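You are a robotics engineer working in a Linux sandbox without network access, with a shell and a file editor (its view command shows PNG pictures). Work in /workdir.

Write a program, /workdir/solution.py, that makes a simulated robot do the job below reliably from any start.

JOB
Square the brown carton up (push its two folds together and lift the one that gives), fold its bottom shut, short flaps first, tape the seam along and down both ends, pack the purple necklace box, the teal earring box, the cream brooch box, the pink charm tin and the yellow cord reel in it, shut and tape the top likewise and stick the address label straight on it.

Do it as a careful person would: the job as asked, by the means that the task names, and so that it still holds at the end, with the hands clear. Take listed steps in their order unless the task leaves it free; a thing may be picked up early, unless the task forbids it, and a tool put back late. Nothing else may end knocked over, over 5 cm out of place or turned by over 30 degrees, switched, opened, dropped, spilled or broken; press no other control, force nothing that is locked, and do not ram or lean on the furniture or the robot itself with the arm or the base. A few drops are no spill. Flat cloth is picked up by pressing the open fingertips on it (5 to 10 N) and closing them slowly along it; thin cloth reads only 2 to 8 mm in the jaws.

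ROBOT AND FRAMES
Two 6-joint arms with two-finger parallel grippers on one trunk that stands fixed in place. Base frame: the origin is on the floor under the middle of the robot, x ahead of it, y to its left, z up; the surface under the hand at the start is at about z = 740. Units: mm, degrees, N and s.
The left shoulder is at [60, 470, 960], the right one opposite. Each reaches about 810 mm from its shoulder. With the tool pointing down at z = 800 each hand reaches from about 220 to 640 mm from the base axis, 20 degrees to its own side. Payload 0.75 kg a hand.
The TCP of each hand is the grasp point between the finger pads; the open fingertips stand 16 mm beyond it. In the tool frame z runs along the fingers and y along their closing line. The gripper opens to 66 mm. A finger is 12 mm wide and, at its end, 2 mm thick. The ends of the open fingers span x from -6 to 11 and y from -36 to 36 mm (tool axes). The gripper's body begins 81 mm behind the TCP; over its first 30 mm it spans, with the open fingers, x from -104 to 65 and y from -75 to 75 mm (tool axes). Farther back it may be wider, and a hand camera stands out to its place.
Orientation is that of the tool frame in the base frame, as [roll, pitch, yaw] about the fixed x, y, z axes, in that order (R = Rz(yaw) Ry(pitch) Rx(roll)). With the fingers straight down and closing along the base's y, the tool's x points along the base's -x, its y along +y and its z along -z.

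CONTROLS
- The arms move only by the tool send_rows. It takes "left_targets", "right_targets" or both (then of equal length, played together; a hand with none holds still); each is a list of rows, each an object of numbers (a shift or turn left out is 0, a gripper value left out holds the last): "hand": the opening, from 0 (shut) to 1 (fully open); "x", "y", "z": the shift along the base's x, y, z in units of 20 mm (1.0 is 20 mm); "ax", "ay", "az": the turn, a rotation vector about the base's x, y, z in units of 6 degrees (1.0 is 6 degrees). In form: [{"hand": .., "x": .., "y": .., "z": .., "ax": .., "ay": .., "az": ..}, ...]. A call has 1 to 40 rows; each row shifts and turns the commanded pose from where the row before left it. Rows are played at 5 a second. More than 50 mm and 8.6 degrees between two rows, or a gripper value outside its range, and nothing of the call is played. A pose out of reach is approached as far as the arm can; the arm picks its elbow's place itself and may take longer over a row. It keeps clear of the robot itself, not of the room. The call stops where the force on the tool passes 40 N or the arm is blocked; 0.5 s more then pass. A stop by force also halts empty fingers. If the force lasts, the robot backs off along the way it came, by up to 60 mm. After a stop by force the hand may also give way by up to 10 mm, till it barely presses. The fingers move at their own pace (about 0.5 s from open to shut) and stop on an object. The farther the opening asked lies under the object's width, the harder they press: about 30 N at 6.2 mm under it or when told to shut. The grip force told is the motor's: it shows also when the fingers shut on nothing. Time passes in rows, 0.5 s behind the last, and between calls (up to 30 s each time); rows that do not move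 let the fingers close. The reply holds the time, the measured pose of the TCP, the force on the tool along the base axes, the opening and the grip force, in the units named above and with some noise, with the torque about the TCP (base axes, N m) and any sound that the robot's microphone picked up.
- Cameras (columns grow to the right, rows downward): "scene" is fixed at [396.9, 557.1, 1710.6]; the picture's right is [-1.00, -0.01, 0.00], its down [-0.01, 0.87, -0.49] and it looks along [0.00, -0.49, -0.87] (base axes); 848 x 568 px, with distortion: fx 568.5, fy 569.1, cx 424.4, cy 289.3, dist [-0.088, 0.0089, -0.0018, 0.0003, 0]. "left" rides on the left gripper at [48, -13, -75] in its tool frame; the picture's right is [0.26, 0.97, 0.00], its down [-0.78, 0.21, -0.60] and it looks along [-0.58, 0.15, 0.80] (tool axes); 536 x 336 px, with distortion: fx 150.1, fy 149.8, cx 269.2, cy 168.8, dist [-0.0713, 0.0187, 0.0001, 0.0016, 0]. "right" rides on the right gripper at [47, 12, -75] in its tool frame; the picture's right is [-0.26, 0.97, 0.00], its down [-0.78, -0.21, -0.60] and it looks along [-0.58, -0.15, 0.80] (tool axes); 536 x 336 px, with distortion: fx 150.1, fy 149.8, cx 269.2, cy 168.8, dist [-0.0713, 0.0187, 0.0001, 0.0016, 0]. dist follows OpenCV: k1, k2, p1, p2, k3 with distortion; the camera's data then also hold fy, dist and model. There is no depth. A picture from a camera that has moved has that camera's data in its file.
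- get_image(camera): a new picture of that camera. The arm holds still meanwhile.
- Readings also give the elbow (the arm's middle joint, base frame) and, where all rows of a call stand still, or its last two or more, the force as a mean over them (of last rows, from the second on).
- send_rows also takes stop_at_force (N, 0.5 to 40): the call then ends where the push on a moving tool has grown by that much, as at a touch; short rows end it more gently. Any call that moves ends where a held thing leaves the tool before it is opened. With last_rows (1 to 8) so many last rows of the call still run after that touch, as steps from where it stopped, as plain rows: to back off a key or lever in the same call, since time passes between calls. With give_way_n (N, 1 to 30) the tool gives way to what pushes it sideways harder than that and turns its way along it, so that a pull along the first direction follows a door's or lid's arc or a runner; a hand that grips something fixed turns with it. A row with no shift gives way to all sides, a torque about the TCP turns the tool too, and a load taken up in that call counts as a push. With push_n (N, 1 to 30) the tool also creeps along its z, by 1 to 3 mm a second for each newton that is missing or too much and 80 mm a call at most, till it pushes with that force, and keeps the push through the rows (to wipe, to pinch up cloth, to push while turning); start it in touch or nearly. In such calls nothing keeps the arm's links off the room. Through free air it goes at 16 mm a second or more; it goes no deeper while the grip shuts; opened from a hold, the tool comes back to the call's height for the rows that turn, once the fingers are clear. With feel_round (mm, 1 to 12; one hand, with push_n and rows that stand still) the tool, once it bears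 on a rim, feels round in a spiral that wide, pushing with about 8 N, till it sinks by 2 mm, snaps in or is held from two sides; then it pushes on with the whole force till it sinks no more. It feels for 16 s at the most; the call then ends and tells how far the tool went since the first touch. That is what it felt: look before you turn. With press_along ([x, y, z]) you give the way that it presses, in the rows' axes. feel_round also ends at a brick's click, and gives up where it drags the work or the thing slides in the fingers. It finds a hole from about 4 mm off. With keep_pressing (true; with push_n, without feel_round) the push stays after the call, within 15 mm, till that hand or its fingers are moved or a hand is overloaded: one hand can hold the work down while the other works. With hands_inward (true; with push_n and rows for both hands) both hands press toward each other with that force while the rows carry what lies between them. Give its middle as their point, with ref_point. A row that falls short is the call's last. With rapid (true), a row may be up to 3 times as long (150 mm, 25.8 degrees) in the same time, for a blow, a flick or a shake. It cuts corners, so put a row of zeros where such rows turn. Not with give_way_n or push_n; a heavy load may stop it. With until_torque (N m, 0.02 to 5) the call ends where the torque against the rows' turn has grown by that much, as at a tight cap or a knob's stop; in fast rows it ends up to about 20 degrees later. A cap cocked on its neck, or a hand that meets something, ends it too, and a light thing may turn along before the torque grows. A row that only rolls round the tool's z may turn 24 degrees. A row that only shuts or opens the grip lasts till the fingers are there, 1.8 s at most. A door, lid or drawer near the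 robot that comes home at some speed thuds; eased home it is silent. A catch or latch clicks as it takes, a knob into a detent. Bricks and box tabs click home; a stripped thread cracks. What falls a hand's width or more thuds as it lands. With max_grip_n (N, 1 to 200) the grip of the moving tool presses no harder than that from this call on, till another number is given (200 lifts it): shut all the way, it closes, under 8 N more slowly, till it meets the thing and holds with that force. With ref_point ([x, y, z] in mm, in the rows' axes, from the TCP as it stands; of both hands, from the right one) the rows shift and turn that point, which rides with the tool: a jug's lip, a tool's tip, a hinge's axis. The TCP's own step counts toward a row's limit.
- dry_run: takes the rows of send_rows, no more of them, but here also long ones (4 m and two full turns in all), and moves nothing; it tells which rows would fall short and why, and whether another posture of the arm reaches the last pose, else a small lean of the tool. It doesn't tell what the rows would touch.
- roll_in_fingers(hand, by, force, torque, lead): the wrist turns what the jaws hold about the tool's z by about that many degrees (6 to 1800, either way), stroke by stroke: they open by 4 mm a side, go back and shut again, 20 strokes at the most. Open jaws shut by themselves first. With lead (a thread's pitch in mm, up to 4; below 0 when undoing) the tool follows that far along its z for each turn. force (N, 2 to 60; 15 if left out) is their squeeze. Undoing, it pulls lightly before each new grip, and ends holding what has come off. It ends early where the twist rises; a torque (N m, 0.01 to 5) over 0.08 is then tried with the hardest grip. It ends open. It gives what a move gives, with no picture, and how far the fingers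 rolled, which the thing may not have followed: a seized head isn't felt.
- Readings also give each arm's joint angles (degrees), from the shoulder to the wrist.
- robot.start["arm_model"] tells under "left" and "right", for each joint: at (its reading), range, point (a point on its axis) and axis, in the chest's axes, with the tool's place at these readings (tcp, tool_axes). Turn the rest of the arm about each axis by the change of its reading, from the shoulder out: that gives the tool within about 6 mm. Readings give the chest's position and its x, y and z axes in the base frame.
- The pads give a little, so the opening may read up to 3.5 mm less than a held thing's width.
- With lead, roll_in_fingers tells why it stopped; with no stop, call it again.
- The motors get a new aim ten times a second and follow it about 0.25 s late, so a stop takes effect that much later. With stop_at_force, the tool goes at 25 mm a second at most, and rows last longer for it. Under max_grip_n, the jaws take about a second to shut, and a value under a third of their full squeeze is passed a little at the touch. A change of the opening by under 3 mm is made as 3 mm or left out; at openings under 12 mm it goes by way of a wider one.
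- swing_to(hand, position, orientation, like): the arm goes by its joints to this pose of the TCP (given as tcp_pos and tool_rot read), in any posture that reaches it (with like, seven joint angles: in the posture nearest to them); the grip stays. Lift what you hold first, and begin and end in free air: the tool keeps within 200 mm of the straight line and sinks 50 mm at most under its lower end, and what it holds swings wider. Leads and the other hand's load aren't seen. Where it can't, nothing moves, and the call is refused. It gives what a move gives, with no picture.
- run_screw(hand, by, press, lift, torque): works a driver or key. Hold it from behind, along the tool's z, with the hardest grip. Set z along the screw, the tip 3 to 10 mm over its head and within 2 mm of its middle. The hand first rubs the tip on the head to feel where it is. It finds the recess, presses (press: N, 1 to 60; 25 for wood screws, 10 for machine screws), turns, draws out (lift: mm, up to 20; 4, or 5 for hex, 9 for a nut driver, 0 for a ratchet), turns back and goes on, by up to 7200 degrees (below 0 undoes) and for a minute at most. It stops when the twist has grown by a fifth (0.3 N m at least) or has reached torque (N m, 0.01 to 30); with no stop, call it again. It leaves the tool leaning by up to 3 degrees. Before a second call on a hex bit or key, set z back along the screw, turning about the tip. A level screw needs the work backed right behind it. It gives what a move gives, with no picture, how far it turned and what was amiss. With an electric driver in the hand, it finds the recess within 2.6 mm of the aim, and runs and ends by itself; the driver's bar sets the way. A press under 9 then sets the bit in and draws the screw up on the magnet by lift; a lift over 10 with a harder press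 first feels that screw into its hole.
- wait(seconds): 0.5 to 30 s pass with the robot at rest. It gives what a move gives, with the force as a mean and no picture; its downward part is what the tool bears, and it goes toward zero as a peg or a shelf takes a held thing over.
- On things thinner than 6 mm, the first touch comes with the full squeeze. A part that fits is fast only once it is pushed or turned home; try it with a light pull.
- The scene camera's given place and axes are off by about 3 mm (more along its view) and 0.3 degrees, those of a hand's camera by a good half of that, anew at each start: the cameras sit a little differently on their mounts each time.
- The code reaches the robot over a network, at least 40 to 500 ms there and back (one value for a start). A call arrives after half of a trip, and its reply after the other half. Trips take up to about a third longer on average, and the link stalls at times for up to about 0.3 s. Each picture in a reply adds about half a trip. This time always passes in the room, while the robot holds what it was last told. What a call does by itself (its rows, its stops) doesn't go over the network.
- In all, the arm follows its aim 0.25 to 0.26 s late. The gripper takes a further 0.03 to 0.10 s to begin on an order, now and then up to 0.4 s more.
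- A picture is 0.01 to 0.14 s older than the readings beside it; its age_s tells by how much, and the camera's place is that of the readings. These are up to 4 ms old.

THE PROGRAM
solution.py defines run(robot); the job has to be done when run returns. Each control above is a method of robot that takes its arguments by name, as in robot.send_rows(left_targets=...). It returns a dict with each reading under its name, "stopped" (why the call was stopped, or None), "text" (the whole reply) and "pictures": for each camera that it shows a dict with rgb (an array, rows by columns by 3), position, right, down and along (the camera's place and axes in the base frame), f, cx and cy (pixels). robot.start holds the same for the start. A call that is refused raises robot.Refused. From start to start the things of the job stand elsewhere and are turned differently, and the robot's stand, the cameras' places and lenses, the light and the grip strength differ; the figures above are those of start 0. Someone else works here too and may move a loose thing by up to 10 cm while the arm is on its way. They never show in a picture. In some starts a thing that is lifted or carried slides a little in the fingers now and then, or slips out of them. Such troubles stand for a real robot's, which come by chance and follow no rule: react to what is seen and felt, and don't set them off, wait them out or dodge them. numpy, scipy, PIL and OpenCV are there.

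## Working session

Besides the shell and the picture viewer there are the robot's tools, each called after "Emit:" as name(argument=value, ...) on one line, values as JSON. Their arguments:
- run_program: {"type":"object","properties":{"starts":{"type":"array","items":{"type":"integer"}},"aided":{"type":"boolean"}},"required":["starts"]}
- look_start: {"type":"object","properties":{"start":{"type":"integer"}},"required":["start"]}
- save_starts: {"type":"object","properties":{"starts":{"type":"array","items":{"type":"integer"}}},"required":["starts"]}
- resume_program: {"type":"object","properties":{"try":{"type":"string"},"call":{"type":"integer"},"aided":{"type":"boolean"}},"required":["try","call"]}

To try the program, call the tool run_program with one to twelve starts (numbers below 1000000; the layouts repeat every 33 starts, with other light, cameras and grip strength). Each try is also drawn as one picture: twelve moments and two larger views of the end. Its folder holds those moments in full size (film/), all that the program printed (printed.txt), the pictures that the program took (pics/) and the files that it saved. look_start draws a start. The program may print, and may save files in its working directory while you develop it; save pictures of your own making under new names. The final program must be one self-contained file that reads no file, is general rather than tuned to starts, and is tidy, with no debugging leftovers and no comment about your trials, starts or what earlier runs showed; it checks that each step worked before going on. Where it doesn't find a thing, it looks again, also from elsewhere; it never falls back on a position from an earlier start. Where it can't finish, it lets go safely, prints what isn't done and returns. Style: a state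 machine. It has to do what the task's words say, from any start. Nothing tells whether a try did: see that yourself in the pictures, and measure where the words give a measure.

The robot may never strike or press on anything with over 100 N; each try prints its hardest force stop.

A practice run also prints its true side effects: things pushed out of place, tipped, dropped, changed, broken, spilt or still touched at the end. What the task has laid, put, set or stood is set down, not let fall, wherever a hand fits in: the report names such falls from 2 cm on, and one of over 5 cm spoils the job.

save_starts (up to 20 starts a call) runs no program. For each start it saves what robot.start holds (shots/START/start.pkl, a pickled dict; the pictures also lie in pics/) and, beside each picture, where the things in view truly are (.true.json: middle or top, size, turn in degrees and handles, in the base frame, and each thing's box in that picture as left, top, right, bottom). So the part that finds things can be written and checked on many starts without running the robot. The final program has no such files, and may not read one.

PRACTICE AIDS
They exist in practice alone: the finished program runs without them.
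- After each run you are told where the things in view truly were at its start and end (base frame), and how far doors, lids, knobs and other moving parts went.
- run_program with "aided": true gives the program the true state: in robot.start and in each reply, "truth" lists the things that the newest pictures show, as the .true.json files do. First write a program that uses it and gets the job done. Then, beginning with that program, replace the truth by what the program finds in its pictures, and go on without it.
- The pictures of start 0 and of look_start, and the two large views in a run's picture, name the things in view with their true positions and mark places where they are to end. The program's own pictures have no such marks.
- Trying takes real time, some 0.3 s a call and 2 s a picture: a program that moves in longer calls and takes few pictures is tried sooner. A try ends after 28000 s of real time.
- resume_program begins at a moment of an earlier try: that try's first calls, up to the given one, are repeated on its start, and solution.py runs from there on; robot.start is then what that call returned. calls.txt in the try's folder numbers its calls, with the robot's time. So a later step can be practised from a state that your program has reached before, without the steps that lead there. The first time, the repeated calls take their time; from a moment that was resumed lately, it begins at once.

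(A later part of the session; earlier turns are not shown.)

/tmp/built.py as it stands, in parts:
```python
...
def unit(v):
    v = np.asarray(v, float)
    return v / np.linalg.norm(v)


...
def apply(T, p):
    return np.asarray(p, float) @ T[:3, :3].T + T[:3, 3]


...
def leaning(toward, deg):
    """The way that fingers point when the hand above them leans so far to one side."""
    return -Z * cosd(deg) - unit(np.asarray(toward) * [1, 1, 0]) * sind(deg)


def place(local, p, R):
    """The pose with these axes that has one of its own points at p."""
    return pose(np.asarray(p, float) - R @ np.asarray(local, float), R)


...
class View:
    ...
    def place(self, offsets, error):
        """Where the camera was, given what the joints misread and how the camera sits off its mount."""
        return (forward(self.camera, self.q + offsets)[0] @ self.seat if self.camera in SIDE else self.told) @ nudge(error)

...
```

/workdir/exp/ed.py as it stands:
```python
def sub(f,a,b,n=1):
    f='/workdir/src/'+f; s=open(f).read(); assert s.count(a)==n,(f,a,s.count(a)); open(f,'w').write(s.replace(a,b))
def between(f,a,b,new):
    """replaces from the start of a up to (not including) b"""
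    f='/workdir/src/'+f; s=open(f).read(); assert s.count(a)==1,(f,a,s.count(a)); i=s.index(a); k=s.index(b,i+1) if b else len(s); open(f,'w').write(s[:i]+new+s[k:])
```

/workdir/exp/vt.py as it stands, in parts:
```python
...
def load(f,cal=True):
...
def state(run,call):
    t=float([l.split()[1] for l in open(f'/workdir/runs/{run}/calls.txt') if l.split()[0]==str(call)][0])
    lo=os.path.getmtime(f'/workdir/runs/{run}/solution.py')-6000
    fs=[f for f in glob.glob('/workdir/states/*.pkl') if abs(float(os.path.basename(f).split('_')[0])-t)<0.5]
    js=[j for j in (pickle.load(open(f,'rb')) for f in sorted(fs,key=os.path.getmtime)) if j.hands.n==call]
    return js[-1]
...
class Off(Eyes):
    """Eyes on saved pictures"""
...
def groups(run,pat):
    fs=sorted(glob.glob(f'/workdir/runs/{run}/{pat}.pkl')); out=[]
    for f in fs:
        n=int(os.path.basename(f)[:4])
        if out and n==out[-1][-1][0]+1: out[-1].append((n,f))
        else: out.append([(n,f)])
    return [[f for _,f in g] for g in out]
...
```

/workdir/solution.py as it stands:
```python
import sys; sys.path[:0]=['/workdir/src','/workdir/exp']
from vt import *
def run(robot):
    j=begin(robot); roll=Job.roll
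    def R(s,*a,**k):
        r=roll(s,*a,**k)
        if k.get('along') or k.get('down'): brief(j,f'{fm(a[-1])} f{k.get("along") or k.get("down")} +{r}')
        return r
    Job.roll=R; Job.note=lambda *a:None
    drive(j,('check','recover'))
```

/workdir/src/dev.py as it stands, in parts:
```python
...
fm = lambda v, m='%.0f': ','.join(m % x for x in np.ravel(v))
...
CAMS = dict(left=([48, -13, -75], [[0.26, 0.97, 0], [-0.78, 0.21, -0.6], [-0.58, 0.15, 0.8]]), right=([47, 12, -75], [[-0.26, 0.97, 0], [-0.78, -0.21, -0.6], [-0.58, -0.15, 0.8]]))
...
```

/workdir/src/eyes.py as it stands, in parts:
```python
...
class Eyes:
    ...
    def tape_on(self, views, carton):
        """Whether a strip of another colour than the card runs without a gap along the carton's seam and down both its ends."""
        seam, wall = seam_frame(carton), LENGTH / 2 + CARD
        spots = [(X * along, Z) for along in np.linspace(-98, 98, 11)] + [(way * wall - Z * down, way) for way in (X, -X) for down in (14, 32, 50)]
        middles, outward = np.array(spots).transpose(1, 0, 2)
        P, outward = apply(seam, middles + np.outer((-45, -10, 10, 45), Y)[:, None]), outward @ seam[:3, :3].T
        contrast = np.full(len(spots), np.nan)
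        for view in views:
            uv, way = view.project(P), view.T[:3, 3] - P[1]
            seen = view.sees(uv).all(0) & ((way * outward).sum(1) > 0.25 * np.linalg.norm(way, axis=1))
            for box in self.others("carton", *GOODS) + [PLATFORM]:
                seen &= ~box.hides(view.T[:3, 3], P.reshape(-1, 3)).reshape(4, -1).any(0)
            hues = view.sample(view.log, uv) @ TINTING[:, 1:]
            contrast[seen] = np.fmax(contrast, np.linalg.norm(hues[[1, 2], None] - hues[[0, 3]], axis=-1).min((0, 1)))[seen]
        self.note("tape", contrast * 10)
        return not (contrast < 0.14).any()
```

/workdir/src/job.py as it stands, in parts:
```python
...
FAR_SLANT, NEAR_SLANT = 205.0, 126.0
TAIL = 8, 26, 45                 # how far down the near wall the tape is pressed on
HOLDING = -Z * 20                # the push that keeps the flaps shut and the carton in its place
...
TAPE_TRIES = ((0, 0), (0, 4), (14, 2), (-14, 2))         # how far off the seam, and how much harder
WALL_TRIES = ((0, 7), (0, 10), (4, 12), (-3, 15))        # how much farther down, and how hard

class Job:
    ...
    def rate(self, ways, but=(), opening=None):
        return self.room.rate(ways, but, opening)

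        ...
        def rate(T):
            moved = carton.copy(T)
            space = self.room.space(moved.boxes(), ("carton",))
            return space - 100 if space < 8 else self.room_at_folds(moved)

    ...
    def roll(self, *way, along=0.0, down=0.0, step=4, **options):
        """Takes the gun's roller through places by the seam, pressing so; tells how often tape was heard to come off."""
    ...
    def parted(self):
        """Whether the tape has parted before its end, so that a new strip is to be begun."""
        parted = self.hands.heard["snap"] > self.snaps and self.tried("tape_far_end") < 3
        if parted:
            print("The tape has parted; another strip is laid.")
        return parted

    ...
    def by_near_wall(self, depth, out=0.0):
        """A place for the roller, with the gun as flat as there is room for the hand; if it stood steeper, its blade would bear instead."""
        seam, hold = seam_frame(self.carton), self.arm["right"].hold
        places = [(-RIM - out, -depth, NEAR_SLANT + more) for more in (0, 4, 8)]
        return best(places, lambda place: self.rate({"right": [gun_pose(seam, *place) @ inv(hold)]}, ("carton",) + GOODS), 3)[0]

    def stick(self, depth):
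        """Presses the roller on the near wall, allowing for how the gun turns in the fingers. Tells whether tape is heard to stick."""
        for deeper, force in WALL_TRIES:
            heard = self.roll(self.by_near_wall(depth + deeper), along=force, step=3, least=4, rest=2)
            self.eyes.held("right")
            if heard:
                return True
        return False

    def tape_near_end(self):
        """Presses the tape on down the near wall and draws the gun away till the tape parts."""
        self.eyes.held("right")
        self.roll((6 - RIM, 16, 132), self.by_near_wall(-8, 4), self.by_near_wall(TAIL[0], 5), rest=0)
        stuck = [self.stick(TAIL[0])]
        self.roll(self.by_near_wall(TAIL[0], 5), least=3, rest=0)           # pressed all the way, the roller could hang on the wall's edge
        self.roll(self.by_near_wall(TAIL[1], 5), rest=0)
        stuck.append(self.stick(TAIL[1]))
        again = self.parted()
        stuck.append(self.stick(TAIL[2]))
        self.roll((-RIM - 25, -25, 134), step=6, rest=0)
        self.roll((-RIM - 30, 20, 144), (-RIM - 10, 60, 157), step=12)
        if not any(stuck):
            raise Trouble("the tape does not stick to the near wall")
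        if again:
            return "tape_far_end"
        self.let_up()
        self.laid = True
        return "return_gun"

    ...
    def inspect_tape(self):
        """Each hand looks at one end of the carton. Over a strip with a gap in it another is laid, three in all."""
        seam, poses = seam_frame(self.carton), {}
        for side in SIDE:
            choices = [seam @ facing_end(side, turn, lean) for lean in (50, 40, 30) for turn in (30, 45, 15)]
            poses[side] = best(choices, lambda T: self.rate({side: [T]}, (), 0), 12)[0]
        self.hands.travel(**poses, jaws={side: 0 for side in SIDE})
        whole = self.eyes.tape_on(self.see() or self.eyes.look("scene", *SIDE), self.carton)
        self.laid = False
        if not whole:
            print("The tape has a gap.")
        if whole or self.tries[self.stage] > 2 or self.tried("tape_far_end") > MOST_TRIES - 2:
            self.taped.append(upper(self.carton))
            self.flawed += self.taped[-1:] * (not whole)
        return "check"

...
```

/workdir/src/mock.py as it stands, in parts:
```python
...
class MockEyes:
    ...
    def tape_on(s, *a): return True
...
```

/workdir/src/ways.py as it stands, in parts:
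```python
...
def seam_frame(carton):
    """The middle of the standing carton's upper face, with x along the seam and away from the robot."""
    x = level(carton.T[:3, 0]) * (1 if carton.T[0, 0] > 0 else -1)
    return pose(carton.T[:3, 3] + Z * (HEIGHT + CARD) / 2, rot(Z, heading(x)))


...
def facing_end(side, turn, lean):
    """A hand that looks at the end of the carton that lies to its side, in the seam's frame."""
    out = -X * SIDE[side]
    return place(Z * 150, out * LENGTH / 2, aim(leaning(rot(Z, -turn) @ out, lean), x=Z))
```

View /workdir/v/m.png

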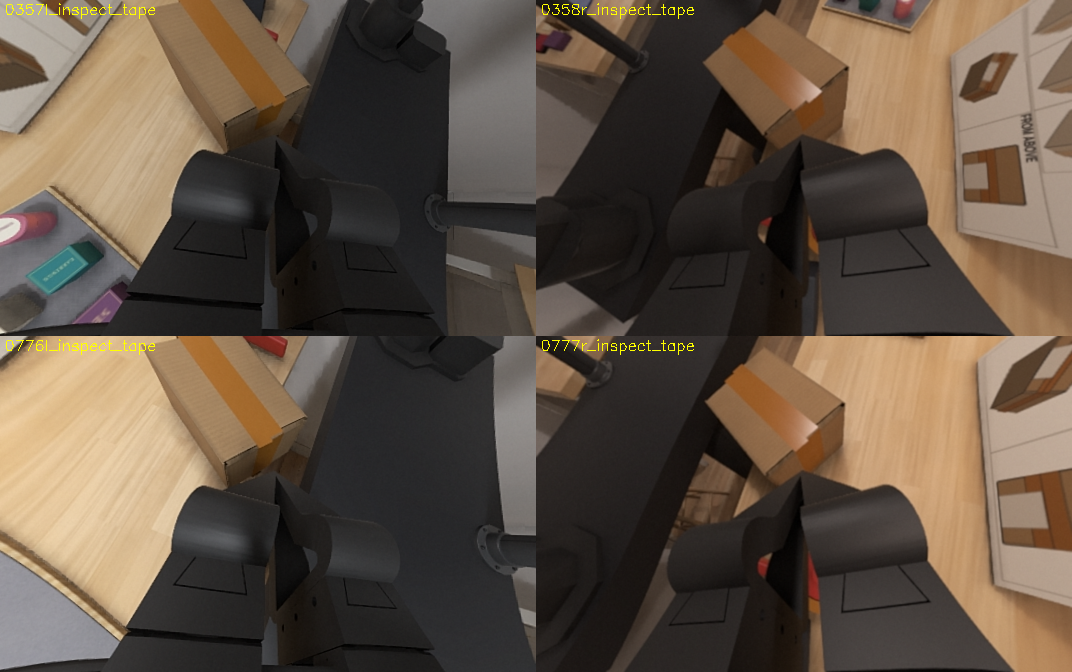

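```bash
cd /workdir/exp; cat > a3.py <<'EOF'
from vt import *
for run,call in (('139_start107',352),('140_start107',771)):
    j=state(run,call); S=seam_frame(j.carton)
    for side in SIDE:
        out=-X*SIDE[side]; rows=[]
        for dist in (120,160):
          for lean in (70,60,50,40):
            r=[]
            for turn in (0,15,30,45):
                T=place(Z*dist,out*LENGTH/2-Z*55,aim(leaning(rot(Z,-turn)@out,lean),x=Z))
                cam=apply(T,CAMS[side][0])-(out*113-Z*50)
                r.append('%4.0f/%.2f'%(max(j.rate({side:[S@T]},(),0),-99),unit(cam)@out))
            print(call,side[0],dist,lean,*r)
EOF
python3 a3.py
```

```text
352 l 120 70    6/0.84    6/0.79   -1/0.69   11/0.54
352 l 120 60   43/0.73   28/0.68    5/0.59   22/0.46
352 l 120 50   37/0.59   19/0.55   -2/0.48   11/0.37
352 l 120 40   38/0.44   24/0.40    7/0.34   19/0.26
352 l 160 70   20/0.86   20/0.81    2/0.71   20/0.56
352 l 160 60   47/0.75   30/0.71   12/0.62   22/0.49
352 l 160 50   42/0.62   23/0.59    1/0.51   14/0.40
352 l 160 40   44/0.47   29/0.44    6/0.38   24/0.29
352 r 120 70  -99/0.84  -99/0.83   19/0.75   25/0.63
352 r 120 60  -99/0.73   -1/0.72   25/0.66   38/0.55
352 r 120 50  -99/0.60    2/0.59   30/0.54   42/0.46
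352 r 120 40  -99/0.44    5/0.44   30/0.41   44/0.35
352 r 160 70  -99/0.86  -99/0.84   18/0.77   33/0.64
352 r 160 60  -99/0.76  -99/0.74   24/0.68   39/0.57
352 r 160 50  -99/0.63   -7/0.62   25/0.57   44/0.47
352 r 160 40  -99/0.48   -4/0.48   23/0.44   44/0.37
771 l 120 70  -69/0.84  -69/0.79  -99/0.69  -11/0.54
771 l 120 60  -25/0.73  -25/0.68  -99/0.59   13/0.46
771 l 120 50   16/0.59   16/0.55    1/0.48   16/0.37
771 l 120 40   29/0.44   13/0.40   -1/0.34    9/0.26
771 l 160 70  -55/0.86  -55/0.81  -99/0.71    3/0.56
771 l 160 60   -5/0.75   -5/0.71   -5/0.62    6/0.49
771 l 160 50   37/0.62   21/0.59    7/0.51   16/0.40
771 l 160 40   34/0.47   17/0.44    4/0.38   12/0.29
771 r 120 70  -99/0.84  -99/0.83  -14/0.75   -4/0.63
771 r 120 60  -99/0.73  -99/0.72   15/0.66    7/0.55
771 r 120 50  -99/0.60    4/0.59   23/0.54   33/0.46
771 r 120 40  -99/0.44    9/0.44   27/0.41   37/0.35
771 r 160 70  -99/0.86  -99/0.84   -2/0.77  -29/0.64
771 r 160 60  -99/0.76  -99/0.74   17/0.68   15/0.57
771 r 160 50  -99/0.63   -4/0.62   23/0.57   36/0.47
771 r 160 40  -99/0.48    2/0.48   29/0.44   40/0.37
```

```bash
cd /workdir/exp; cat > e.py <<'EOF'
from ed import *
sub('ways.py','place(Z * 150, out * LENGTH / 2, aim','place(Z * 150, out * LENGTH / 2 - Z * 55, aim')
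sub('job.py','for lean in (50, 40, 30) for turn in (30, 45, 15)]','for lean in (60, 50, 40) for turn in (0, 15, 30, 45)]')
sub('job.py','TAIL = 8, 26, 45 ','TAIL = 5, 25, 44 ')
sub('job.py','((0, 7), (0, 10), (4, 12), (-3, 15))        #','((0, 8), (0, 9), (4, 11), (-2, 12))         #')
sub('job.py','''        stuck = [self.stick(TAIL[0])]
''','''        stuck = self.stick(TAIL[0])
''')
sub('job.py','''        stuck.append(self.stick(TAIL[1]))
        again = self.parted()
        stuck.append(self.stick(TAIL[2]))
''','''        self.roll(self.by_near_wall(TAIL[1]), along=9, least=4, rest=2)
        again = self.parted()
        stuck |= self.stick(TAIL[2])
''')
sub('job.py','if not any(stuck):','if not stuck:')
EOF
python3 e.py; cp trace_tape.txt ../solution.py; grep -nE "tape_far_end|tape_near_end" ../runs/122_start110/log.txt ../runs/119_start103/log.txt ../runs/122_start104/log.txt | head -20
```

```text
../runs/122_start110/log.txt:37:[230] t=454 tape_far_end
../runs/122_start110/log.txt:45:[259] t=525 tape_near_end
../runs/119_start103/log.txt:38:[228] t=521 tape_far_end
../runs/119_start103/log.txt:46:[257] t=597 tape_near_end
../runs/119_start103/log.txt:119:[666] t=1412 tape_far_end
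../runs/119_start103/log.txt:127:[695] t=1486 tape_near_end
../runs/122_start104/log.txt:45:[255] t=562 tape_far_end
../runs/122_start104/log.txt:53:[284] t=634 tape_near_end
```

Emit:
resume_program(try="122_start110", call=230, aided=true)

```text
start 110: the program ran to its end; ended at 606 s after 96 calls; force stops 0; side effects: none; picture: runs/141_start110/film.png
truly, at the start (base frame, mm): purple necklace box middle [616.0, 483.0, 765.0], turned -15.0 degrees; brown carton inside top [377.0, 52.0, 818.0], turned -86.0 degrees; teal earring box middle [549.0, 395.0, 767.0], turned -15.0 degrees; cream brooch box middle [640.0, 375.0, 766.0], turned -15.0 degrees; pink charm tin middle [528.0, 297.0, 768.0], turned -12.0 degrees; yellow cord reel middle [620.0, 277.0, 769.0], turned -12.0 degrees; address label middle [454.0, -429.0, 815.0], turned -89.0 degrees; brown carton back bottom flap middle [342.0, -101.0, 751.0], turned to 0.1 degrees (shut 90.0, open 0.0); brown carton right bottom flap middle [348.0, -135.0, 744.0], turned to -0.1 degrees (shut 90.0, open 0.0); brown carton front bottom flap middle [332.0, 49.0, 742.0], turned to 0.1 degrees (shut 90.0, open 0.0); brown carton back wall middle [431.0, -95.0, 751.0], turned to 178.0 degrees (shut 90.0, open 0.0); brown carton left bottom flap middle [334.0, 84.0, 748.0], turned to 0.1 degrees (shut 90.0, open 0.0); brown carton right wall middle [433.0, -130.0, 744.0], turned to 2.0 degrees (shut 90.0, open 0.0); brown carton left wall middle [419.0, 90.0, 748.0], turned to 2.0 degrees (shut 90.0, open 0.0); brown carton back top flap middle [520.0, -89.0, 751.0], turned to 0.1 degrees (shut 90.0, open 0.0); brown carton left top flap middle [503.0, 96.0, 748.0], turned to 0.1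 degrees (shut 90.0, open 0.0)
truly, at the end (base frame, mm): brown carton middle [307.0, -129.0, 866.0], turned -32.0 degrees; purple necklace box middle [616.0, 483.0, 765.0], turned -15.0 degrees; brown carton inside top [347.0, -64.0, 911.0], turned -32.0 degrees; teal earring box middle [549.0, 395.0, 767.0], turned -15.0 degrees; cream brooch box middle [640.0, 375.0, 766.0], turned -15.0 degrees; pink charm tin middle [528.0, 297.0, 768.0], turned -12.0 degrees; yellow cord reel middle [620.0, 277.0, 769.0], turned -12.0 degrees; address label middle [454.0, -429.0, 815.0], turned -89.0 degrees; brown carton right wall middle [445.0, -125.0, 866.0], turned to 87.4 degrees (shut 90.0, open 0.0); brown carton left wall middle [255.0, -7.0, 866.0], turned to 87.4 degrees (shut 90.0, open 0.0); brown carton right bottom flap middle [413.0, -104.0, 909.0], turned to 95.9 degrees (shut 90.0, open 0.0); brown carton left bottom flap middle [286.0, -28.0, 913.0], turned to 90.7 degrees (shut 90.0, open 0.0); red tape gun middle [555.0, -282.0, 769.0], turned -5.0 degrees; brown carton right top flap middle [444.0, -125.0, 782.0], turned to 1.4 degrees (shut 90.0, open 0.0); brown carton left top flap middle [255.0, -7.0, 782.0], turned to 0.6 degrees (shut 90.0, open 0.0); brown carton front bottom flap middle [327.0, -97.0, 917.0], turned to 90.2 degrees (shut 90.0, open 0.0)
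truly, parts that move: brown carton back bottom flap turns from 90 (shut) to 0 (open) degrees: 0.1 at the start, -0.1 to 90.4 on the way, 90.4 at the end; brown carton right bottom flap turns from 90 (shut) to 0 (open) degrees: -0.1 at the start, -0.1 to 160.7 on the way, 95.9 at the end; brown carton front bottom flap turns from 90 (shut) to 0 (open) degrees: 0.1 at the start, -0.2 to 90.3 on the way, 90.2 at the end; brown carton back wall turns from 90 (shut) to 0 (open) degrees: 178 at the start, 45 to 178 on the way, 92.6 at the end; brown carton left bottom flap turns from 90 (shut) to 0 (open) degrees: 0.1 at the start, 0.1 to 151.9 on the way, 90.7 at the end; brown carton right wall turns from 90 (shut) to 0 (open) degrees: 2 at the start, 2 to 135 on the way, 87.4 at the end; brown carton left wall turns from 90 (shut) to 0 (open) degrees: 2 at the start, 2 to 135 on the way, 87.4 at the end; brown carton back top flap turns from 90 (shut) to 0 (open) degrees: 0.1 at the start, 0.1 to 5.7 on the way, 1.6 at the end
125,-38,205 f-17 +1 at 111,-0,-40 true 128,3,-53 sl 197 yaw 1.6 tilt 1.2 j 23.1 rips 1
125,-26,205 f-17 +0 at 111,-0,-31 true 127,3,-43 sl 197 yaw 2.7 tilt 1.1 j 23.1 rips 1
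125,2,205 f-17 +2 at 110,0,0 true 128,2,-12 sl 197 yaw 4.5 tilt 0.4 j 23.1 rips 3
[247] t=483 tape_seam
107,12,172 f10 +1 at 106,-4,11 true 95,-4,12 sl 175 yaw -0.3 tilt 0.9 j 21.8 rips 4
22,12,163 f10 +4 at 21,-6,11 true 15,-5,12 sl 165 yaw -2.0 tilt 0.9 j 21.8 rips 8
25,12,164 f10 +1 at 22,-5,11 true 18,-3,12 sl 165 yaw -0.7 tilt 1.0 j 21.8 rips 10
-102,12,150 f10 +7 at -100,-3,12 true -101,0,13 sl 149 yaw -0.3 tilt 1.0 j 21.8 rips 17
[271] t=533 tape_near_end
-125,-5,126 f8 +0 at -121,-2,-7 true -126,-0,-9 sl 128 yaw -2.3 tilt -0.1 j 21.8 rips 17
-125,-5,126 f9 +0 at -121,-2,-8 true -126,1,-9 sl 128 yaw -1.9 tilt 0.0 j 21.8 rips 17
-125,-9,126 f11 +1 at -120,-2,-9 true -126,-1,-11 sl 129 yaw -2.7 tilt -0.1 j 22.0 rips 18
-125,-25,126 f9 +1 at -122,-2,-28 true -127,0,-28 sl 128 yaw -1.9 tilt 0.0 j 22.0 rips 19
-125,-44,126 f8 +1 at -122,-3,-46 true -126,-1,-46 sl 128 yaw -1.9 tilt 0.0 j 22.0 rips 20
    [301] heard: snap
[303] t=568 return_gun
    [319] gun ERR 1,-2,0 moved 5 0.199
[320] t=594 inspect_tape
    [326] tape 3.7,4.0,4.0,4.0,3.9,4.0,4.1,4.1,4.2,3.8,3.3,4.8,4.6,4.6,6.2,6.1,6.1
```

Emit:
resume_program(try="119_start103", call=695, aided=true)

```text
start 103: the program ran to its end; ended at 1574 s after 61 calls; force stops 0; side effects: none; picture: runs/142_start103/film.png
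truly, at the start (base frame, mm): purple necklace box middle [348.0, 214.0, 765.0], turned 88.0 degrees; brown carton inside top [435.0, -10.0, 818.0], turned -90.0 degrees; teal earring box middle [449.0, 167.0, 767.0], turned 88.0 degrees; cream brooch box middle [447.0, 261.0, 766.0], turned 88.0 degrees; pink charm tin middle [549.0, 168.0, 768.0], turned 91.0 degrees; yellow cord reel middle [547.0, 262.0, 769.0], turned 91.0 degrees; address label middle [404.0, -510.0, 815.0], turned -90.0 degrees; brown carton back bottom flap middle [391.0, -160.0, 751.0], turned to 0.0 degrees (shut 90.0, open 0.0); grey project board middle [453.0, 215.0, 745.0], turned 91.0 degrees; brown carton front bottom flap middle [391.0, -10.0, 742.0], turned to 0.0 degrees (shut 90.0, open 0.0); brown carton back wall middle [480.0, -160.0, 751.0], turned to 178.0 degrees (shut 90.0, open 0.0); brown carton left bottom flap middle [395.0, 25.0, 748.0], turned to 0.0 degrees (shut 90.0, open 0.0); brown carton left wall middle [480.0, 25.0, 748.0], turned to 2.0 degrees (shut 90.0, open 0.0); brown carton back top flap middle [569.0, -160.0, 751.0], turned to 0.0 degrees (shut 90.0, open 0.0); brown carton front top flap middle [569.0, -10.0, 742.0], turned to 0.0 degrees (shut 90.0, open 0.0); brown carton left top flap middle [565.0, 25.0, 748.0], turned to 0.0 degrees (shut 90.0, open 0.0)
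truly, at the end (base frame, mm): brown carton middle [318.0, -99.0, 792.0], turned 146.0 degrees; address label middle [404.0, -510.0, 815.0], turned -90.0 degrees; brown carton left wall middle [451.0, -96.0, 792.0], turned to 87.4 degrees (shut 90.0, open 0.0); brown carton right wall middle [266.0, 29.0, 792.0], turned to 87.4 degrees (shut 90.0, open 0.0); brown carton right top flap middle [298.0, 9.0, 835.0], turned to 95.6 degrees (shut 90.0, open 0.0); brown carton left top flap middle [419.0, -76.0, 836.0], turned to 94.3 degrees (shut 90.0, open 0.0); red tape gun middle [519.0, -349.0, 769.0], turned 0.0 degrees; brown carton front top flap middle [340.0, -67.0, 843.0], turned to 90.3 degrees (shut 90.0, open 0.0); brown carton back top flap middle [377.0, 0.0, 843.0], turned to 90.4 degrees (shut 90.0, open 0.0); brown carton back wall middle [399.0, 32.0, 792.0], turned to 92.6 degrees (shut 90.0, open 0.0); label feeder middle [430.0, -510.0, 777.0], turned -90.0 degrees; carton leaflet middle [825.0, -115.0, 873.0], turned -90.0 degrees; grey project board middle [453.0, 215.0, 745.0], turned 91.0 degrees
truly, parts that move: brown carton back bottom flap turns from 90 (shut) to 0 (open) degrees: 0 at the start, 0 to 90.4 on the way, 90 at the end; brown carton front bottom flap turns from 90 (shut) to 0 (open) degrees: 0 at the start, -0.7 to 90.4 on the way, 90 at the end; brown carton back wall turns from 90 (shut) to 0 (open) degrees: 178 at the start, 45 to 178 on the way, 92.6 at the end; brown carton left bottom flap turns from 90 (shut) to 0 (open) degrees: 0 at the start, 0 to 160.3 on the way, 89.7 at the end; brown carton left wall turns from 90 (shut) to 0 (open) degrees: 2 at the start, 2 to 135 on the way, 87.4 at the end; brown carton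 back top flap turns from 90 (shut) to 0 (open) degrees: 0 at the start, -116.3 to 90.5 on the way, 90.4 at the end; brown carton front top flap turns from 90 (shut) to 0 (open) degrees: 0 at the start, -113.8 to 90.4 on the way, 90.3 at the end; brown carton left top flap turns from 90 (shut) to 0 (open) degrees: 0 at the start, -0.1 to 157.9 on the way, 94.3 at the end
-125,-5,126 f8 +0 at -120,-1,-5 true -127,3,-8 sl 130 yaw -1.5 tilt 0.9 j 21.9 rips 32
-125,-5,126 f9 +1 at -122,-1,-6 true -126,3,-7 sl 130 yaw -2.0 tilt -0.0 j 21.9 rips 33
-125,-25,126 f9 +1 at -123,-1,-26 true -128,0,-26 sl 129 yaw -1.6 tilt 1.1 j 22.0 rips 34
-125,-44,126 f8 +0 at -122,-3,-47 true -128,0,-48 sl 129 yaw -1.4 tilt 0.9 j 22.0 rips 34
-125,-44,126 f9 +0 at -123,-2,-47 true -127,-0,-47 sl 129 yaw -2.1 tilt 1.0 j 22.4 rips 34
-125,-48,126 f11 +1 at -122,-1,-49 true -128,2,-49 sl 130 yaw -1.6 tilt 1.1 j 22.6 rips 35
    [730] heard: snap
[732] t=1532 return_gun
    [749] gun ERR -1,0,0 moved 8 0.218
[750] t=1560 inspect_tape
    [756] tape 3.7,4.1,4.4,4.5,4.6,4.5,4.6,4.5,4.5,4.3,4.0,4.6,4.7,4.2,5.7,5.7,5.8
```

```bash
cd /workdir/exp; cat > e.py <<'EOF'
from ed import *
sub('job.py','TAIL = 5, 25, 44 ','TAIL = 6, 26, 44 ')
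sub('job.py','((0, 8), (0, 9), (4, 11), (-2, 12))         #','((0, 9), (0, 10), (4, 11), (-2, 12))        #')
sub('job.py','''        self.roll(self.by_near_wall(TAIL[1]), along=9, least=4, rest=2)
''','''        stuck |= self.stick(TAIL[1])
''')
sub('job.py','along=force, step=3, least=4, rest=2)','along=force + min(self.tries[self.stage] - 1, 2), step=3, least=4, rest=2)')
EOF
python3 e.py; cd ..; cd exp; cat > a4.py <<'EOF'
from vt import *
for run,pat in (('134_start104','033[34]*'),('135_start107','032[4-9]*'),('135_start107','072[0-5]*'),('135_start107','02[12]*check*')):
    for g in groups(run,pat):
        vs=[load(f,False) for f in g]; e=Off(vs); r=e.tape_on(vs,e.things['carton']); print(run,vs[0].name,r,fm(e.notes[-1][1],'%.1f'))
EOF
python3 a4.py
```

```text
134_start104 0333l_check False 5.4,5.6,5.5,5.3,5.3,5.3,5.2,5.2,4.9,4.8,4.8,nan,nan,nan,0.5,5.8,6.6
135_start107 0326s_check False 5.0,5.0,5.0,5.0,5.0,4.9,4.8,4.7,4.7,4.6,4.5,nan,nan,nan,0.1,5.8,5.9
135_start107 0722s_check False 0.0,0.1,0.0,0.1,0.1,0.1,0.9,4.6,4.5,4.6,4.5,nan,nan,nan,0.1,0.1,2.9
135_start107 0210l_check False 0.2,0.1,0.1,0.1,0.1,0.0,0.1,0.0,0.1,0.1,0.0,nan,nan,nan,nan,nan,nan
```

```bash
cd /workdir; sed -i 's/return not (contrast < 0.14).any()/return not (contrast < 0.16).any()/' src/eyes.py; cp src/stub.txt solution.py
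```

```text
(no output)
```

Emit:
run_program(starts=[112,113,114,115,116,118,119,120,121,122,123,124], aided=true)

```text
start 112: the program ran to its end; ended at 1890 s after 964 calls; force stops 0; side effects: none; picture: runs/143_start112/film.png
truly, at the start (base frame, mm): brown carton middle [424.0, 11.0, 742.0], turned -93.0 degrees; purple necklace box middle [709.0, 307.0, 765.0], turned -75.0 degrees; brown carton inside top [380.0, 13.0, 818.0], turned -93.0 degrees; teal earring box middle [599.0, 322.0, 767.0], turned -75.0 degrees; cream brooch box middle [628.0, 233.0, 766.0], turned -75.0 degrees; pink charm tin middle [504.0, 292.0, 768.0], turned -72.0 degrees; yellow cord reel middle [533.0, 202.0, 769.0], turned -72.0 degrees; address label middle [393.0, -562.0, 815.0], turned -56.0 degrees; brown carton back bottom flap middle [328.0, -135.0, 751.0], turned to 0.0 degrees (shut 90.0, open 0.0); brown carton right bottom flap middle [330.0, -170.0, 744.0], turned to -0.0 degrees (shut 90.0, open 0.0); brown carton back wall middle [417.0, -139.0, 751.0], turned to 178.0 degrees (shut 90.0, open 0.0); brown carton front bottom flap middle [336.0, 15.0, 742.0], turned to 0.0 degrees (shut 90.0, open 0.0); brown carton back top flap middle [505.0, -144.0, 751.0], turned to 0.0 degrees (shut 90.0, open 0.0); brown carton left bottom flap middle [341.0, 50.0, 748.0], turned to 0.0 degrees (shut 90.0, open 0.0); brown carton left wall middle [426.0, 46.0, 748.0], turned to 2.0 degrees (shut 90.0, open 0.0); red tape gun middle [431.0, -346.0, 769.0], turned 8.0 degrees
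truly, at the end (base frame, mm): brown carton middle [322.0, -117.0, 792.0], turned 147.0 degrees; address label middle [383.0, -28.0, 845.0], turned 56.0 degrees; brown carton front top flap middle [343.0, -85.0, 843.0], turned to 90.2 degrees (shut 90.0, open 0.0); brown carton left top flap middle [422.0, -93.0, 836.0], turned to 94.5 degrees (shut 90.0, open 0.0); brown carton back top flap middle [380.0, -17.0, 843.0], turned to 90.4 degrees (shut 90.0, open 0.0); brown carton right top flap middle [301.0, -9.0, 836.0], turned to 95.2 degrees (shut 90.0, open 0.0); red tape gun middle [432.0, -341.0, 769.0], turned 9.0 degrees; brown carton right wall middle [268.0, 10.0, 792.0], turned to 87.5 degrees (shut 90.0, open 0.0); brown carton back wall middle [401.0, 15.0, 792.0], turned to 92.5 degrees (shut 90.0, open 0.0)
truly, parts that move: brown carton back bottom flap turns from 90 (shut) to 0 (open) degrees: 0 at the start, 0 to 90.5 on the way, 90.2 at the end; brown carton right bottom flap turns from 90 (shut) to 0 (open) degrees: -0 at the start, -0 to 159.9 on the way, 89.9 at the end; brown carton back wall turns from 90 (shut) to 0 (open) degrees: 178 at the start, 45 to 178 on the way, 92.5 at the end; brown carton front bottom flap turns from 90 (shut) to 0 (open) degrees: 0 at the start, 0 to 90.4 on the way, 90 at the end; brown carton back top flap turns from 90 (shut) to 0 (open) degrees: 0 at the start, -118.2 to 90.5 on the way, 90.4 at the end; brown carton left bottom flap turns from 90 (shut) to 0 (open) degrees: 0 at the start, -0.3 to 159 on the way, 89.7 at the end; brown carton left wall turns from 90 (shut) to 0 (open) degrees: 2 at the start, 2 to 135 on the way, 87.5 at the end; brown carton front top flap turns from 90 (shut) to 0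 (open) degrees: 0 at the start, -116.8 to 90.4 on the way, 90.2 at the end
None [-1, 1] 5 True

start 113: the program ran to its end; ended at 1564 s after 828 calls; force stops 0; side effects: none; picture: runs/143_start113/film.png
truly, at the start (base frame, mm): brown carton middle [425.0, 90.0, 742.0], turned -94.0 degrees; purple necklace box middle [388.0, 464.0, 765.0], turned 43.0 degrees; brown carton inside top [381.0, 93.0, 818.0], turned -94.0 degrees; teal earring box middle [427.0, 361.0, 767.0], turned 43.0 degrees; cream brooch box middle [492.0, 429.0, 766.0], turned 44.0 degrees; pink charm tin middle [500.0, 292.0, 768.0], turned 46.0 degrees; yellow cord reel middle [565.0, 360.0, 769.0], turned 46.0 degrees; address label middle [397.0, -435.0, 815.0], turned -82.0 degrees; brown carton back bottom flap middle [327.0, -54.0, 751.0], turned to 0.0 degrees (shut 90.0, open 0.0); brown carton back wall middle [415.0, -60.0, 751.0], turned to 178.0 degrees (shut 90.0, open 0.0); grey project board middle [464.0, 392.0, 745.0], turned 46.0 degrees; brown carton front bottom flap middle [337.0, 96.0, 742.0], turned to 0.0 degrees (shut 90.0, open 0.0); brown carton back top flap middle [504.0, -66.0, 751.0], turned to 0.0 degrees (shut 90.0, open 0.0); brown carton left bottom flap middle [343.0, 131.0, 748.0], turned to 0.0 degrees (shut 90.0, open 0.0); brown carton left wall middle [428.0, 125.0, 748.0], turned to 2.0 degrees (shut 90.0, open 0.0); brown carton front top flap middle [514.0, 84.0, 742.0], turned to 0.0 degrees (shut 90.0, open 0.0)
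truly, at the end (base frame, mm): brown carton middle [325.0, -126.0, 792.0], turned 146.0 degrees; address label middle [387.0, -39.0, 845.0], turned 56.0 degrees; brown carton front top flap middle [346.0, -94.0, 843.0], turned to 90.3 degrees (shut 90.0, open 0.0); brown carton left top flap middle [426.0, -103.0, 836.0], turned to 94.6 degrees (shut 90.0, open 0.0); brown carton back top flap middle [384.0, -27.0, 843.0], turned to 90.5 degrees (shut 90.0, open 0.0); brown carton right top flap middle [304.0, -18.0, 835.0], turned to 95.5 degrees (shut 90.0, open 0.0); red tape gun middle [440.0, -242.0, 769.0], turned -1.0 degrees; label feeder middle [422.0, -432.0, 777.0], turned -82.0 degrees; brown carton right wall middle [272.0, 2.0, 792.0], turned to 87.6 degrees (shut 90.0, open 0.0); brown carton back wall middle [405.0, 5.0, 792.0], turned to 92.4 degrees (shut 90.0, open 0.0); grey project board middle [464.0, 392.0, 745.0], turned 46.0 degrees
truly, parts that move: brown carton back bottom flap turns from 90 (shut) to 0 (open) degrees: 0 at the start, -0.4 to 90.5 on the way, 90.2 at the end; brown carton back wall turns from 90 (shut) to 0 (open) degrees: 178 at the start, 45 to 178 on the way, 92.4 at the end; brown carton front bottom flap turns from 90 (shut) to 0 (open) degrees: 0 at the start, -0.4 to 90.5 on the way, 90 at the end; brown carton back top flap turns from 90 (shut) to 0 (open) degrees: 0 at the start, -117 to 90.5 on the way, 90.5 at the end; brown carton left bottom flap turns from 90 (shut) to 0 (open) degrees: 0 at the start, 0 to 159.6 on the way, 89.7 at the end; brown carton left wall turns from 90 (shut) to 0 (open) degrees: 2 at the start, 2 to 135 on the way, 87.6 at the end; brown carton front top flap turns from 90 (shut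) to 0 (open) degrees: 0 at the start, -113.6 to 90.4 on the way, 90.3 at the end; brown carton left top flap turns from 90 (shut) to 0 (open) degrees: 0 at the start, 0 to 158.6 on the way, 94.6 at the end
None [-1, 1] 5 True

start 114: the program ran to its end; ended at 1795 s after 813 calls; force stops 0; side effects: none; picture: runs/143_start114/film.png
truly, at the start (base frame, mm): brown carton middle [389.0, 63.0, 742.0], turned -83.0 degrees; purple necklace box middle [600.0, 318.0, 765.0], turned -107.0 degrees; brown carton inside top [345.0, 58.0, 818.0], turned -83.0 degrees; teal earring box middle [516.0, 389.0, 767.0], turned -108.0 degrees; cream brooch box middle [492.0, 298.0, 766.0], turned -107.0 degrees; pink charm tin middle [419.0, 415.0, 768.0], turned -105.0 degrees; yellow cord reel middle [395.0, 324.0, 769.0], turned -105.0 degrees; address label middle [405.0, -442.0, 815.0], turned -76.0 degrees; brown carton back bottom flap middle [320.0, -96.0, 751.0], turned to 0.0 degrees (shut 90.0, open 0.0); grey project board middle [499.0, 344.0, 745.0], turned -105.0 degrees; brown carton front bottom flap middle [301.0, 52.0, 742.0], turned to 0.0 degrees (shut 90.0, open 0.0); brown carton back wall middle [408.0, -85.0, 751.0], turned to 178.0 degrees (shut 90.0, open 0.0); brown carton left bottom flap middle [301.0, 88.0, 748.0], turned to 0.0 degrees (shut 90.0, open 0.0); brown carton left wall middle [385.0, 98.0, 748.0], turned to 2.0 degrees (shut 90.0, open 0.0); brown carton left top flap middle [469.0, 109.0, 748.0], turned to 0.0 degrees (shut 90.0, open 0.0); brown carton back top flap middle [496.0, -74.0, 751.0], turned to 0.0 degrees (shut 90.0, open 0.0)
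truly, at the end (base frame, mm): brown carton middle [321.0, -117.0, 792.0], turned 146.0 degrees; address label middle [382.0, -29.0, 845.0], turned 55.0 degrees; brown carton front top flap middle [343.0, -86.0, 843.0], turned to 90.2 degrees (shut 90.0, open 0.0); brown carton left top flap middle [422.0, -94.0, 836.0], turned to 95.2 degrees (shut 90.0, open 0.0); brown carton back top flap middle [381.0, -18.0, 843.0], turned to 90.4 degrees (shut 90.0, open 0.0); brown carton right top flap middle [302.0, -9.0, 837.0], turned to 92.9 degrees (shut 90.0, open 0.0); brown carton left wall middle [454.0, -114.0, 792.0], turned to 87.5 degrees (shut 90.0, open 0.0); label feeder middle [430.0, -436.0, 777.0], turned -76.0 degrees; brown carton right wall middle [269.0, 11.0, 792.0], turned to 87.5 degrees (shut 90.0, open 0.0); red tape gun middle [504.0, -257.0, 769.0], turned -6.0 degrees; brown carton back wall middle [402.0, 14.0, 792.0], turned to 92.5 degrees (shut 90.0, open 0.0); grey project board middle [499.0, 344.0, 745.0], turned -105.0 degrees
truly, parts that move: brown carton back bottom flap turns from 90 (shut) to 0 (open) degrees: 0 at the start, -0.8 to 90.6 on the way, 90.2 at the end; brown carton front bottom flap turns from 90 (shut) to 0 (open) degrees: 0 at the start, 0 to 90.5 on the way, 90 at the end; brown carton back wall turns from 90 (shut) to 0 (open) degrees: 178 at the start, 45 to 178 on the way, 92.5 at the end; brown carton left bottom flap turns from 90 (shut) to 0 (open) degrees: 0 at the start, -0.3 to 160.6 on the way, 89.7 at the end; brown carton left wall turns from 90 (shut) to 0 (open) degrees: 2 at the start, 2 to 135 on the way, 87.5 at the end; brown carton left top flap turns from 90 (shut) to 0 (open) degrees: 0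 at the start, 0 to 159.3 on the way, 95.2 at the end; brown carton back top flap turns from 90 (shut) to 0 (open) degrees: 0 at the start, -117 to 90.4 on the way, 90.4 at the end; brown carton front top flap turns from 90 (shut) to 0 (open) degrees: 0 at the start, -115.3 to 90.4 on the way, 90.2 at the end
None [-1, 1] 5 True

start 115: the program ran to its end; ended at 1654 s after 909 calls; force stops 0; side effects: none; picture: runs/143_start115/film.png
truly, at the start (base frame, mm): brown carton middle [462.0, 26.0, 742.0], turned -91.0 degrees; purple necklace box middle [679.0, 273.0, 765.0], turned -123.0 degrees; brown carton inside top [418.0, 28.0, 818.0], turned -91.0 degrees; teal earring box middle [616.0, 365.0, 767.0], turned -123.0 degrees; cream brooch box middle [569.0, 284.0, 766.0], turned -123.0 degrees; pink charm tin middle [530.0, 415.0, 768.0], turned -120.0 degrees; yellow cord reel middle [483.0, 334.0, 769.0], turned -120.0 degrees; address label middle [335.0, -466.0, 815.0], turned -108.0 degrees; brown carton back bottom flap middle [370.0, -121.0, 751.0], turned to 0.0 degrees (shut 90.0, open 0.0); brown carton back wall middle [458.0, -123.0, 751.0], turned to 178.0 degrees (shut 90.0, open 0.0); brown carton front bottom flap middle [373.0, 29.0, 742.0], turned to 0.0 degrees (shut 90.0, open 0.0); brown carton left bottom flap middle [378.0, 64.0, 748.0], turned to 0.0 degrees (shut 90.0, open 0.0); brown carton left wall middle [463.0, 62.0, 748.0], turned to 2.0 degrees (shut 90.0, open 0.0); brown carton back top flap middle [547.0, -126.0, 751.0], turned to 0.0 degrees (shut 90.0, open 0.0); brown carton front top flap middle [551.0, 24.0, 742.0], turned to 0.0 degrees (shut 90.0, open 0.0); red tape gun middle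 [465.0, -310.0, 769.0], turned 1.0 degrees
truly, at the end (base frame, mm): brown carton middle [316.0, -122.0, 792.0], turned 147.0 degrees; address label middle [375.0, -34.0, 845.0], turned 56.0 degrees; brown carton front top flap middle [337.0, -90.0, 843.0], turned to 90.2 degrees (shut 90.0, open 0.0); brown carton left top flap middle [416.0, -98.0, 838.0], turned to 91.6 degrees (shut 90.0, open 0.0); brown carton back top flap middle [374.0, -22.0, 843.0], turned to 90.4 degrees (shut 90.0, open 0.0); brown carton right top flap middle [294.0, -14.0, 836.0], turned to 95.2 degrees (shut 90.0, open 0.0); brown carton left wall middle [449.0, -117.0, 792.0], turned to 87.5 degrees (shut 90.0, open 0.0); red tape gun middle [475.0, -301.0, 769.0], turned 0.0 degrees; brown carton right wall middle [262.0, 6.0, 792.0], turned to 87.5 degrees (shut 90.0, open 0.0); brown carton back wall middle [395.0, 10.0, 792.0], turned to 92.5 degrees (shut 90.0, open 0.0); label feeder middle [360.0, -474.0, 777.0], turned -108.0 degrees
truly, parts that move: brown carton back bottom flap turns from 90 (shut) to 0 (open) degrees: 0 at the start, -0.2 to 90.6 on the way, 90.3 at the end; brown carton back wall turns from 90 (shut) to 0 (open) degrees: 178 at the start, 45 to 178 on the way, 92.5 at the end; brown carton front bottom flap turns from 90 (shut) to 0 (open) degrees: 0 at the start, 0 to 90.5 on the way, 90 at the end; brown carton left bottom flap turns from 90 (shut) to 0 (open) degrees: 0 at the start, -0.1 to 160 on the way, 89.7 at the end; brown carton left wall turns from 90 (shut) to 0 (open) degrees: 2 at the start, 2 to 135 on the way, 87.5 at the end; brown carton back top flap turns from 90 (shut) to 0 (open) degrees: 0 at the start, -113.5 to 90.5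 on the way, 90.4 at the end; brown carton front top flap turns from 90 (shut) to 0 (open) degrees: 0 at the start, -117.3 to 90.4 on the way, 90.2 at the end; brown carton left top flap turns from 90 (shut) to 0 (open) degrees: 0 at the start, 0 to 153.7 on the way, 91.6 at the end
None [-1, 1] 5 True

start 116: the program ran to its end; ended at 1941 s after 1017 calls; force stops 0; side effects: none; picture: runs/143_start116/film.png
truly, at the start (base frame, mm): brown carton middle [430.0, 40.0, 742.0], turned -90.0 degrees; purple necklace box middle [444.0, 409.0, 765.0], turned 42.0 degrees; brown carton inside top [385.0, 40.0, 818.0], turned -90.0 degrees; teal earring box middle [482.0, 304.0, 767.0], turned 42.0 degrees; cream brooch box middle [548.0, 371.0, 766.0], turned 42.0 degrees; pink charm tin middle [553.0, 234.0, 768.0], turned 45.0 degrees; yellow cord reel middle [619.0, 301.0, 769.0], turned 45.0 degrees; address label middle [406.0, -486.0, 815.0], turned -120.0 degrees; grey project board middle [519.0, 335.0, 745.0], turned 45.0 degrees; brown carton back bottom flap middle [341.0, -110.0, 751.0], turned to 0.0 degrees (shut 90.0, open 0.0); brown carton front bottom flap middle [341.0, 40.0, 742.0], turned to 0.0 degrees (shut 90.0, open 0.0); brown carton left bottom flap middle [345.0, 75.0, 748.0], turned to 0.0 degrees (shut 90.0, open 0.0); brown carton back wall middle [430.0, -110.0, 751.0], turned to 178.0 degrees (shut 90.0, open 0.0); brown carton left wall middle [430.0, 75.0, 748.0], turned to 2.0 degrees (shut 90.0, open 0.0); brown carton back top flap middle [519.0, -110.0, 751.0], turned to 0.0 degrees (shut 90.0, open 0.0); brown carton left top flap middle [515.0, 75.0, 748.0], turned to 0.0 degrees (shut 90.0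, open 0.0)
truly, at the end (base frame, mm): brown carton middle [316.0, -124.0, 792.0], turned 146.0 degrees; address label middle [374.0, -37.0, 845.0], turned 57.0 degrees; brown carton front top flap middle [337.0, -93.0, 843.0], turned to 90.2 degrees (shut 90.0, open 0.0); brown carton left top flap middle [416.0, -101.0, 836.0], turned to 94.7 degrees (shut 90.0, open 0.0); brown carton back top flap middle [374.0, -25.0, 843.0], turned to 90.4 degrees (shut 90.0, open 0.0); brown carton right top flap middle [295.0, -17.0, 837.0], turned to 92.7 degrees (shut 90.0, open 0.0); brown carton left wall middle [449.0, -120.0, 792.0], turned to 87.7 degrees (shut 90.0, open 0.0); red tape gun middle [442.0, -283.0, 769.0], turned -9.0 degrees; brown carton right wall middle [262.0, 3.0, 792.0], turned to 87.7 degrees (shut 90.0, open 0.0); brown carton back wall middle [396.0, 7.0, 792.0], turned to 92.3 degrees (shut 90.0, open 0.0); grey project board middle [519.0, 335.0, 745.0], turned 45.0 degrees; label feeder middle [428.0, -499.0, 777.0], turned -120.0 degrees
truly, parts that move: brown carton back bottom flap turns from 90 (shut) to 0 (open) degrees: 0 at the start, 0 to 90.5 on the way, 90.3 at the end; brown carton front bottom flap turns from 90 (shut) to 0 (open) degrees: 0 at the start, -1.8 to 90.4 on the way, 90 at the end; brown carton left bottom flap turns from 90 (shut) to 0 (open) degrees: 0 at the start, -0.2 to 160.5 on the way, 89.7 at the end; brown carton back wall turns from 90 (shut) to 0 (open) degrees: 178 at the start, 45 to 178 on the way, 92.3 at the end; brown carton left wall turns from 90 (shut) to 0 (open) degrees: 2 at the start, 2 to 135 on the way, 87.7 at the end; brown carton back top flap turns from 90 (shut) to 0 (open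) degrees: 0 at the start, -116.4 to 90.4 on the way, 90.4 at the end; brown carton left top flap turns from 90 (shut) to 0 (open) degrees: 0 at the start, 0 to 158.7 on the way, 94.7 at the end; brown carton front top flap turns from 90 (shut) to 0 (open) degrees: 0 at the start, -116.1 to 90.4 on the way, 90.2 at the end
None [-1, 1] 5 True

start 118: the program ran to its end; ended at 1574 s after 839 calls; force stops 0; side effects: none; picture: runs/143_start118/film.png
truly, at the start (base frame, mm): brown carton middle [390.0, 26.0, 742.0], turned -84.0 degrees; purple necklace box middle [587.0, 228.0, 765.0], turned 169.0 degrees; brown carton inside top [345.0, 21.0, 818.0], turned -84.0 degrees; teal earring box middle [648.0, 321.0, 767.0], turned 169.0 degrees; cream brooch box middle [555.0, 333.0, 766.0], turned 169.0 degrees; pink charm tin middle [661.0, 420.0, 768.0], turned 172.0 degrees; yellow cord reel middle [568.0, 432.0, 769.0], turned 172.0 degrees; address label middle [335.0, -468.0, 815.0], turned -112.0 degrees; brown carton back bottom flap middle [318.0, -133.0, 751.0], turned to 0.0 degrees (shut 90.0, open 0.0); brown carton front bottom flap middle [301.0, 16.0, 742.0], turned to 0.0 degrees (shut 90.0, open 0.0); brown carton left bottom flap middle [302.0, 51.0, 748.0], turned to 0.0 degrees (shut 90.0, open 0.0); brown carton back wall middle [406.0, -123.0, 751.0], turned to 178.0 degrees (shut 90.0, open 0.0); brown carton left wall middle [386.0, 60.0, 748.0], turned to 2.0 degrees (shut 90.0, open 0.0); brown carton left top flap middle [470.0, 70.0, 748.0], turned to 0.0 degrees (shut 90.0, open 0.0); brown carton back top flap middle [495.0, -114.0, 751.0], turned to 0.0 degrees (shut 90.0, open 0.0); brown carton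 front top flap middle [478.0, 35.0, 742.0], turned to 0.0 degrees (shut 90.0, open 0.0)
truly, at the end (base frame, mm): brown carton middle [325.0, -122.0, 792.0], turned 146.0 degrees; address label middle [386.0, -39.0, 845.0], turned 56.0 degrees; brown carton front top flap middle [346.0, -90.0, 843.0], turned to 90.3 degrees (shut 90.0, open 0.0); brown carton left top flap middle [426.0, -100.0, 836.0], turned to 94.7 degrees (shut 90.0, open 0.0); brown carton back top flap middle [385.0, -23.0, 843.0], turned to 90.4 degrees (shut 90.0, open 0.0); brown carton right top flap middle [306.0, -14.0, 836.0], turned to 94.8 degrees (shut 90.0, open 0.0); red tape gun middle [479.0, -300.0, 769.0], turned 3.0 degrees; brown carton right wall middle [273.0, 7.0, 792.0], turned to 87.5 degrees (shut 90.0, open 0.0); brown carton back wall middle [406.0, 8.0, 792.0], turned to 92.5 degrees (shut 90.0, open 0.0); label feeder middle [358.0, -478.0, 777.0], turned -112.0 degrees
truly, parts that move: brown carton back bottom flap turns from 90 (shut) to 0 (open) degrees: 0 at the start, -1.5 to 90.5 on the way, 90.2 at the end; brown carton front bottom flap turns from 90 (shut) to 0 (open) degrees: 0 at the start, -1 to 90.5 on the way, 90 at the end; brown carton left bottom flap turns from 90 (shut) to 0 (open) degrees: 0 at the start, -0.1 to 160.3 on the way, 89.7 at the end; brown carton back wall turns from 90 (shut) to 0 (open) degrees: 178 at the start, 45 to 178 on the way, 92.5 at the end; brown carton left wall turns from 90 (shut) to 0 (open) degrees: 2 at the start, 2 to 135 on the way, 87.5 at the end; brown carton left top flap turns from 90 (shut) to 0 (open) degrees: 0 at the start, 0 to 158.6 on the way, 94.7 at the end; brown carton back top flap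 turns from 90 (shut) to 0 (open) degrees: 0 at the start, -116.9 to 90.4 on the way, 90.4 at the end; brown carton front top flap turns from 90 (shut) to 0 (open) degrees: 0 at the start, -118.3 to 90.4 on the way, 90.3 at the end
None [-1, 1] 5 True

start 119: the program ran to its end; ended at 1651 s after 911 calls; force stops 0; side effects: none; picture: runs/143_start119/film.png
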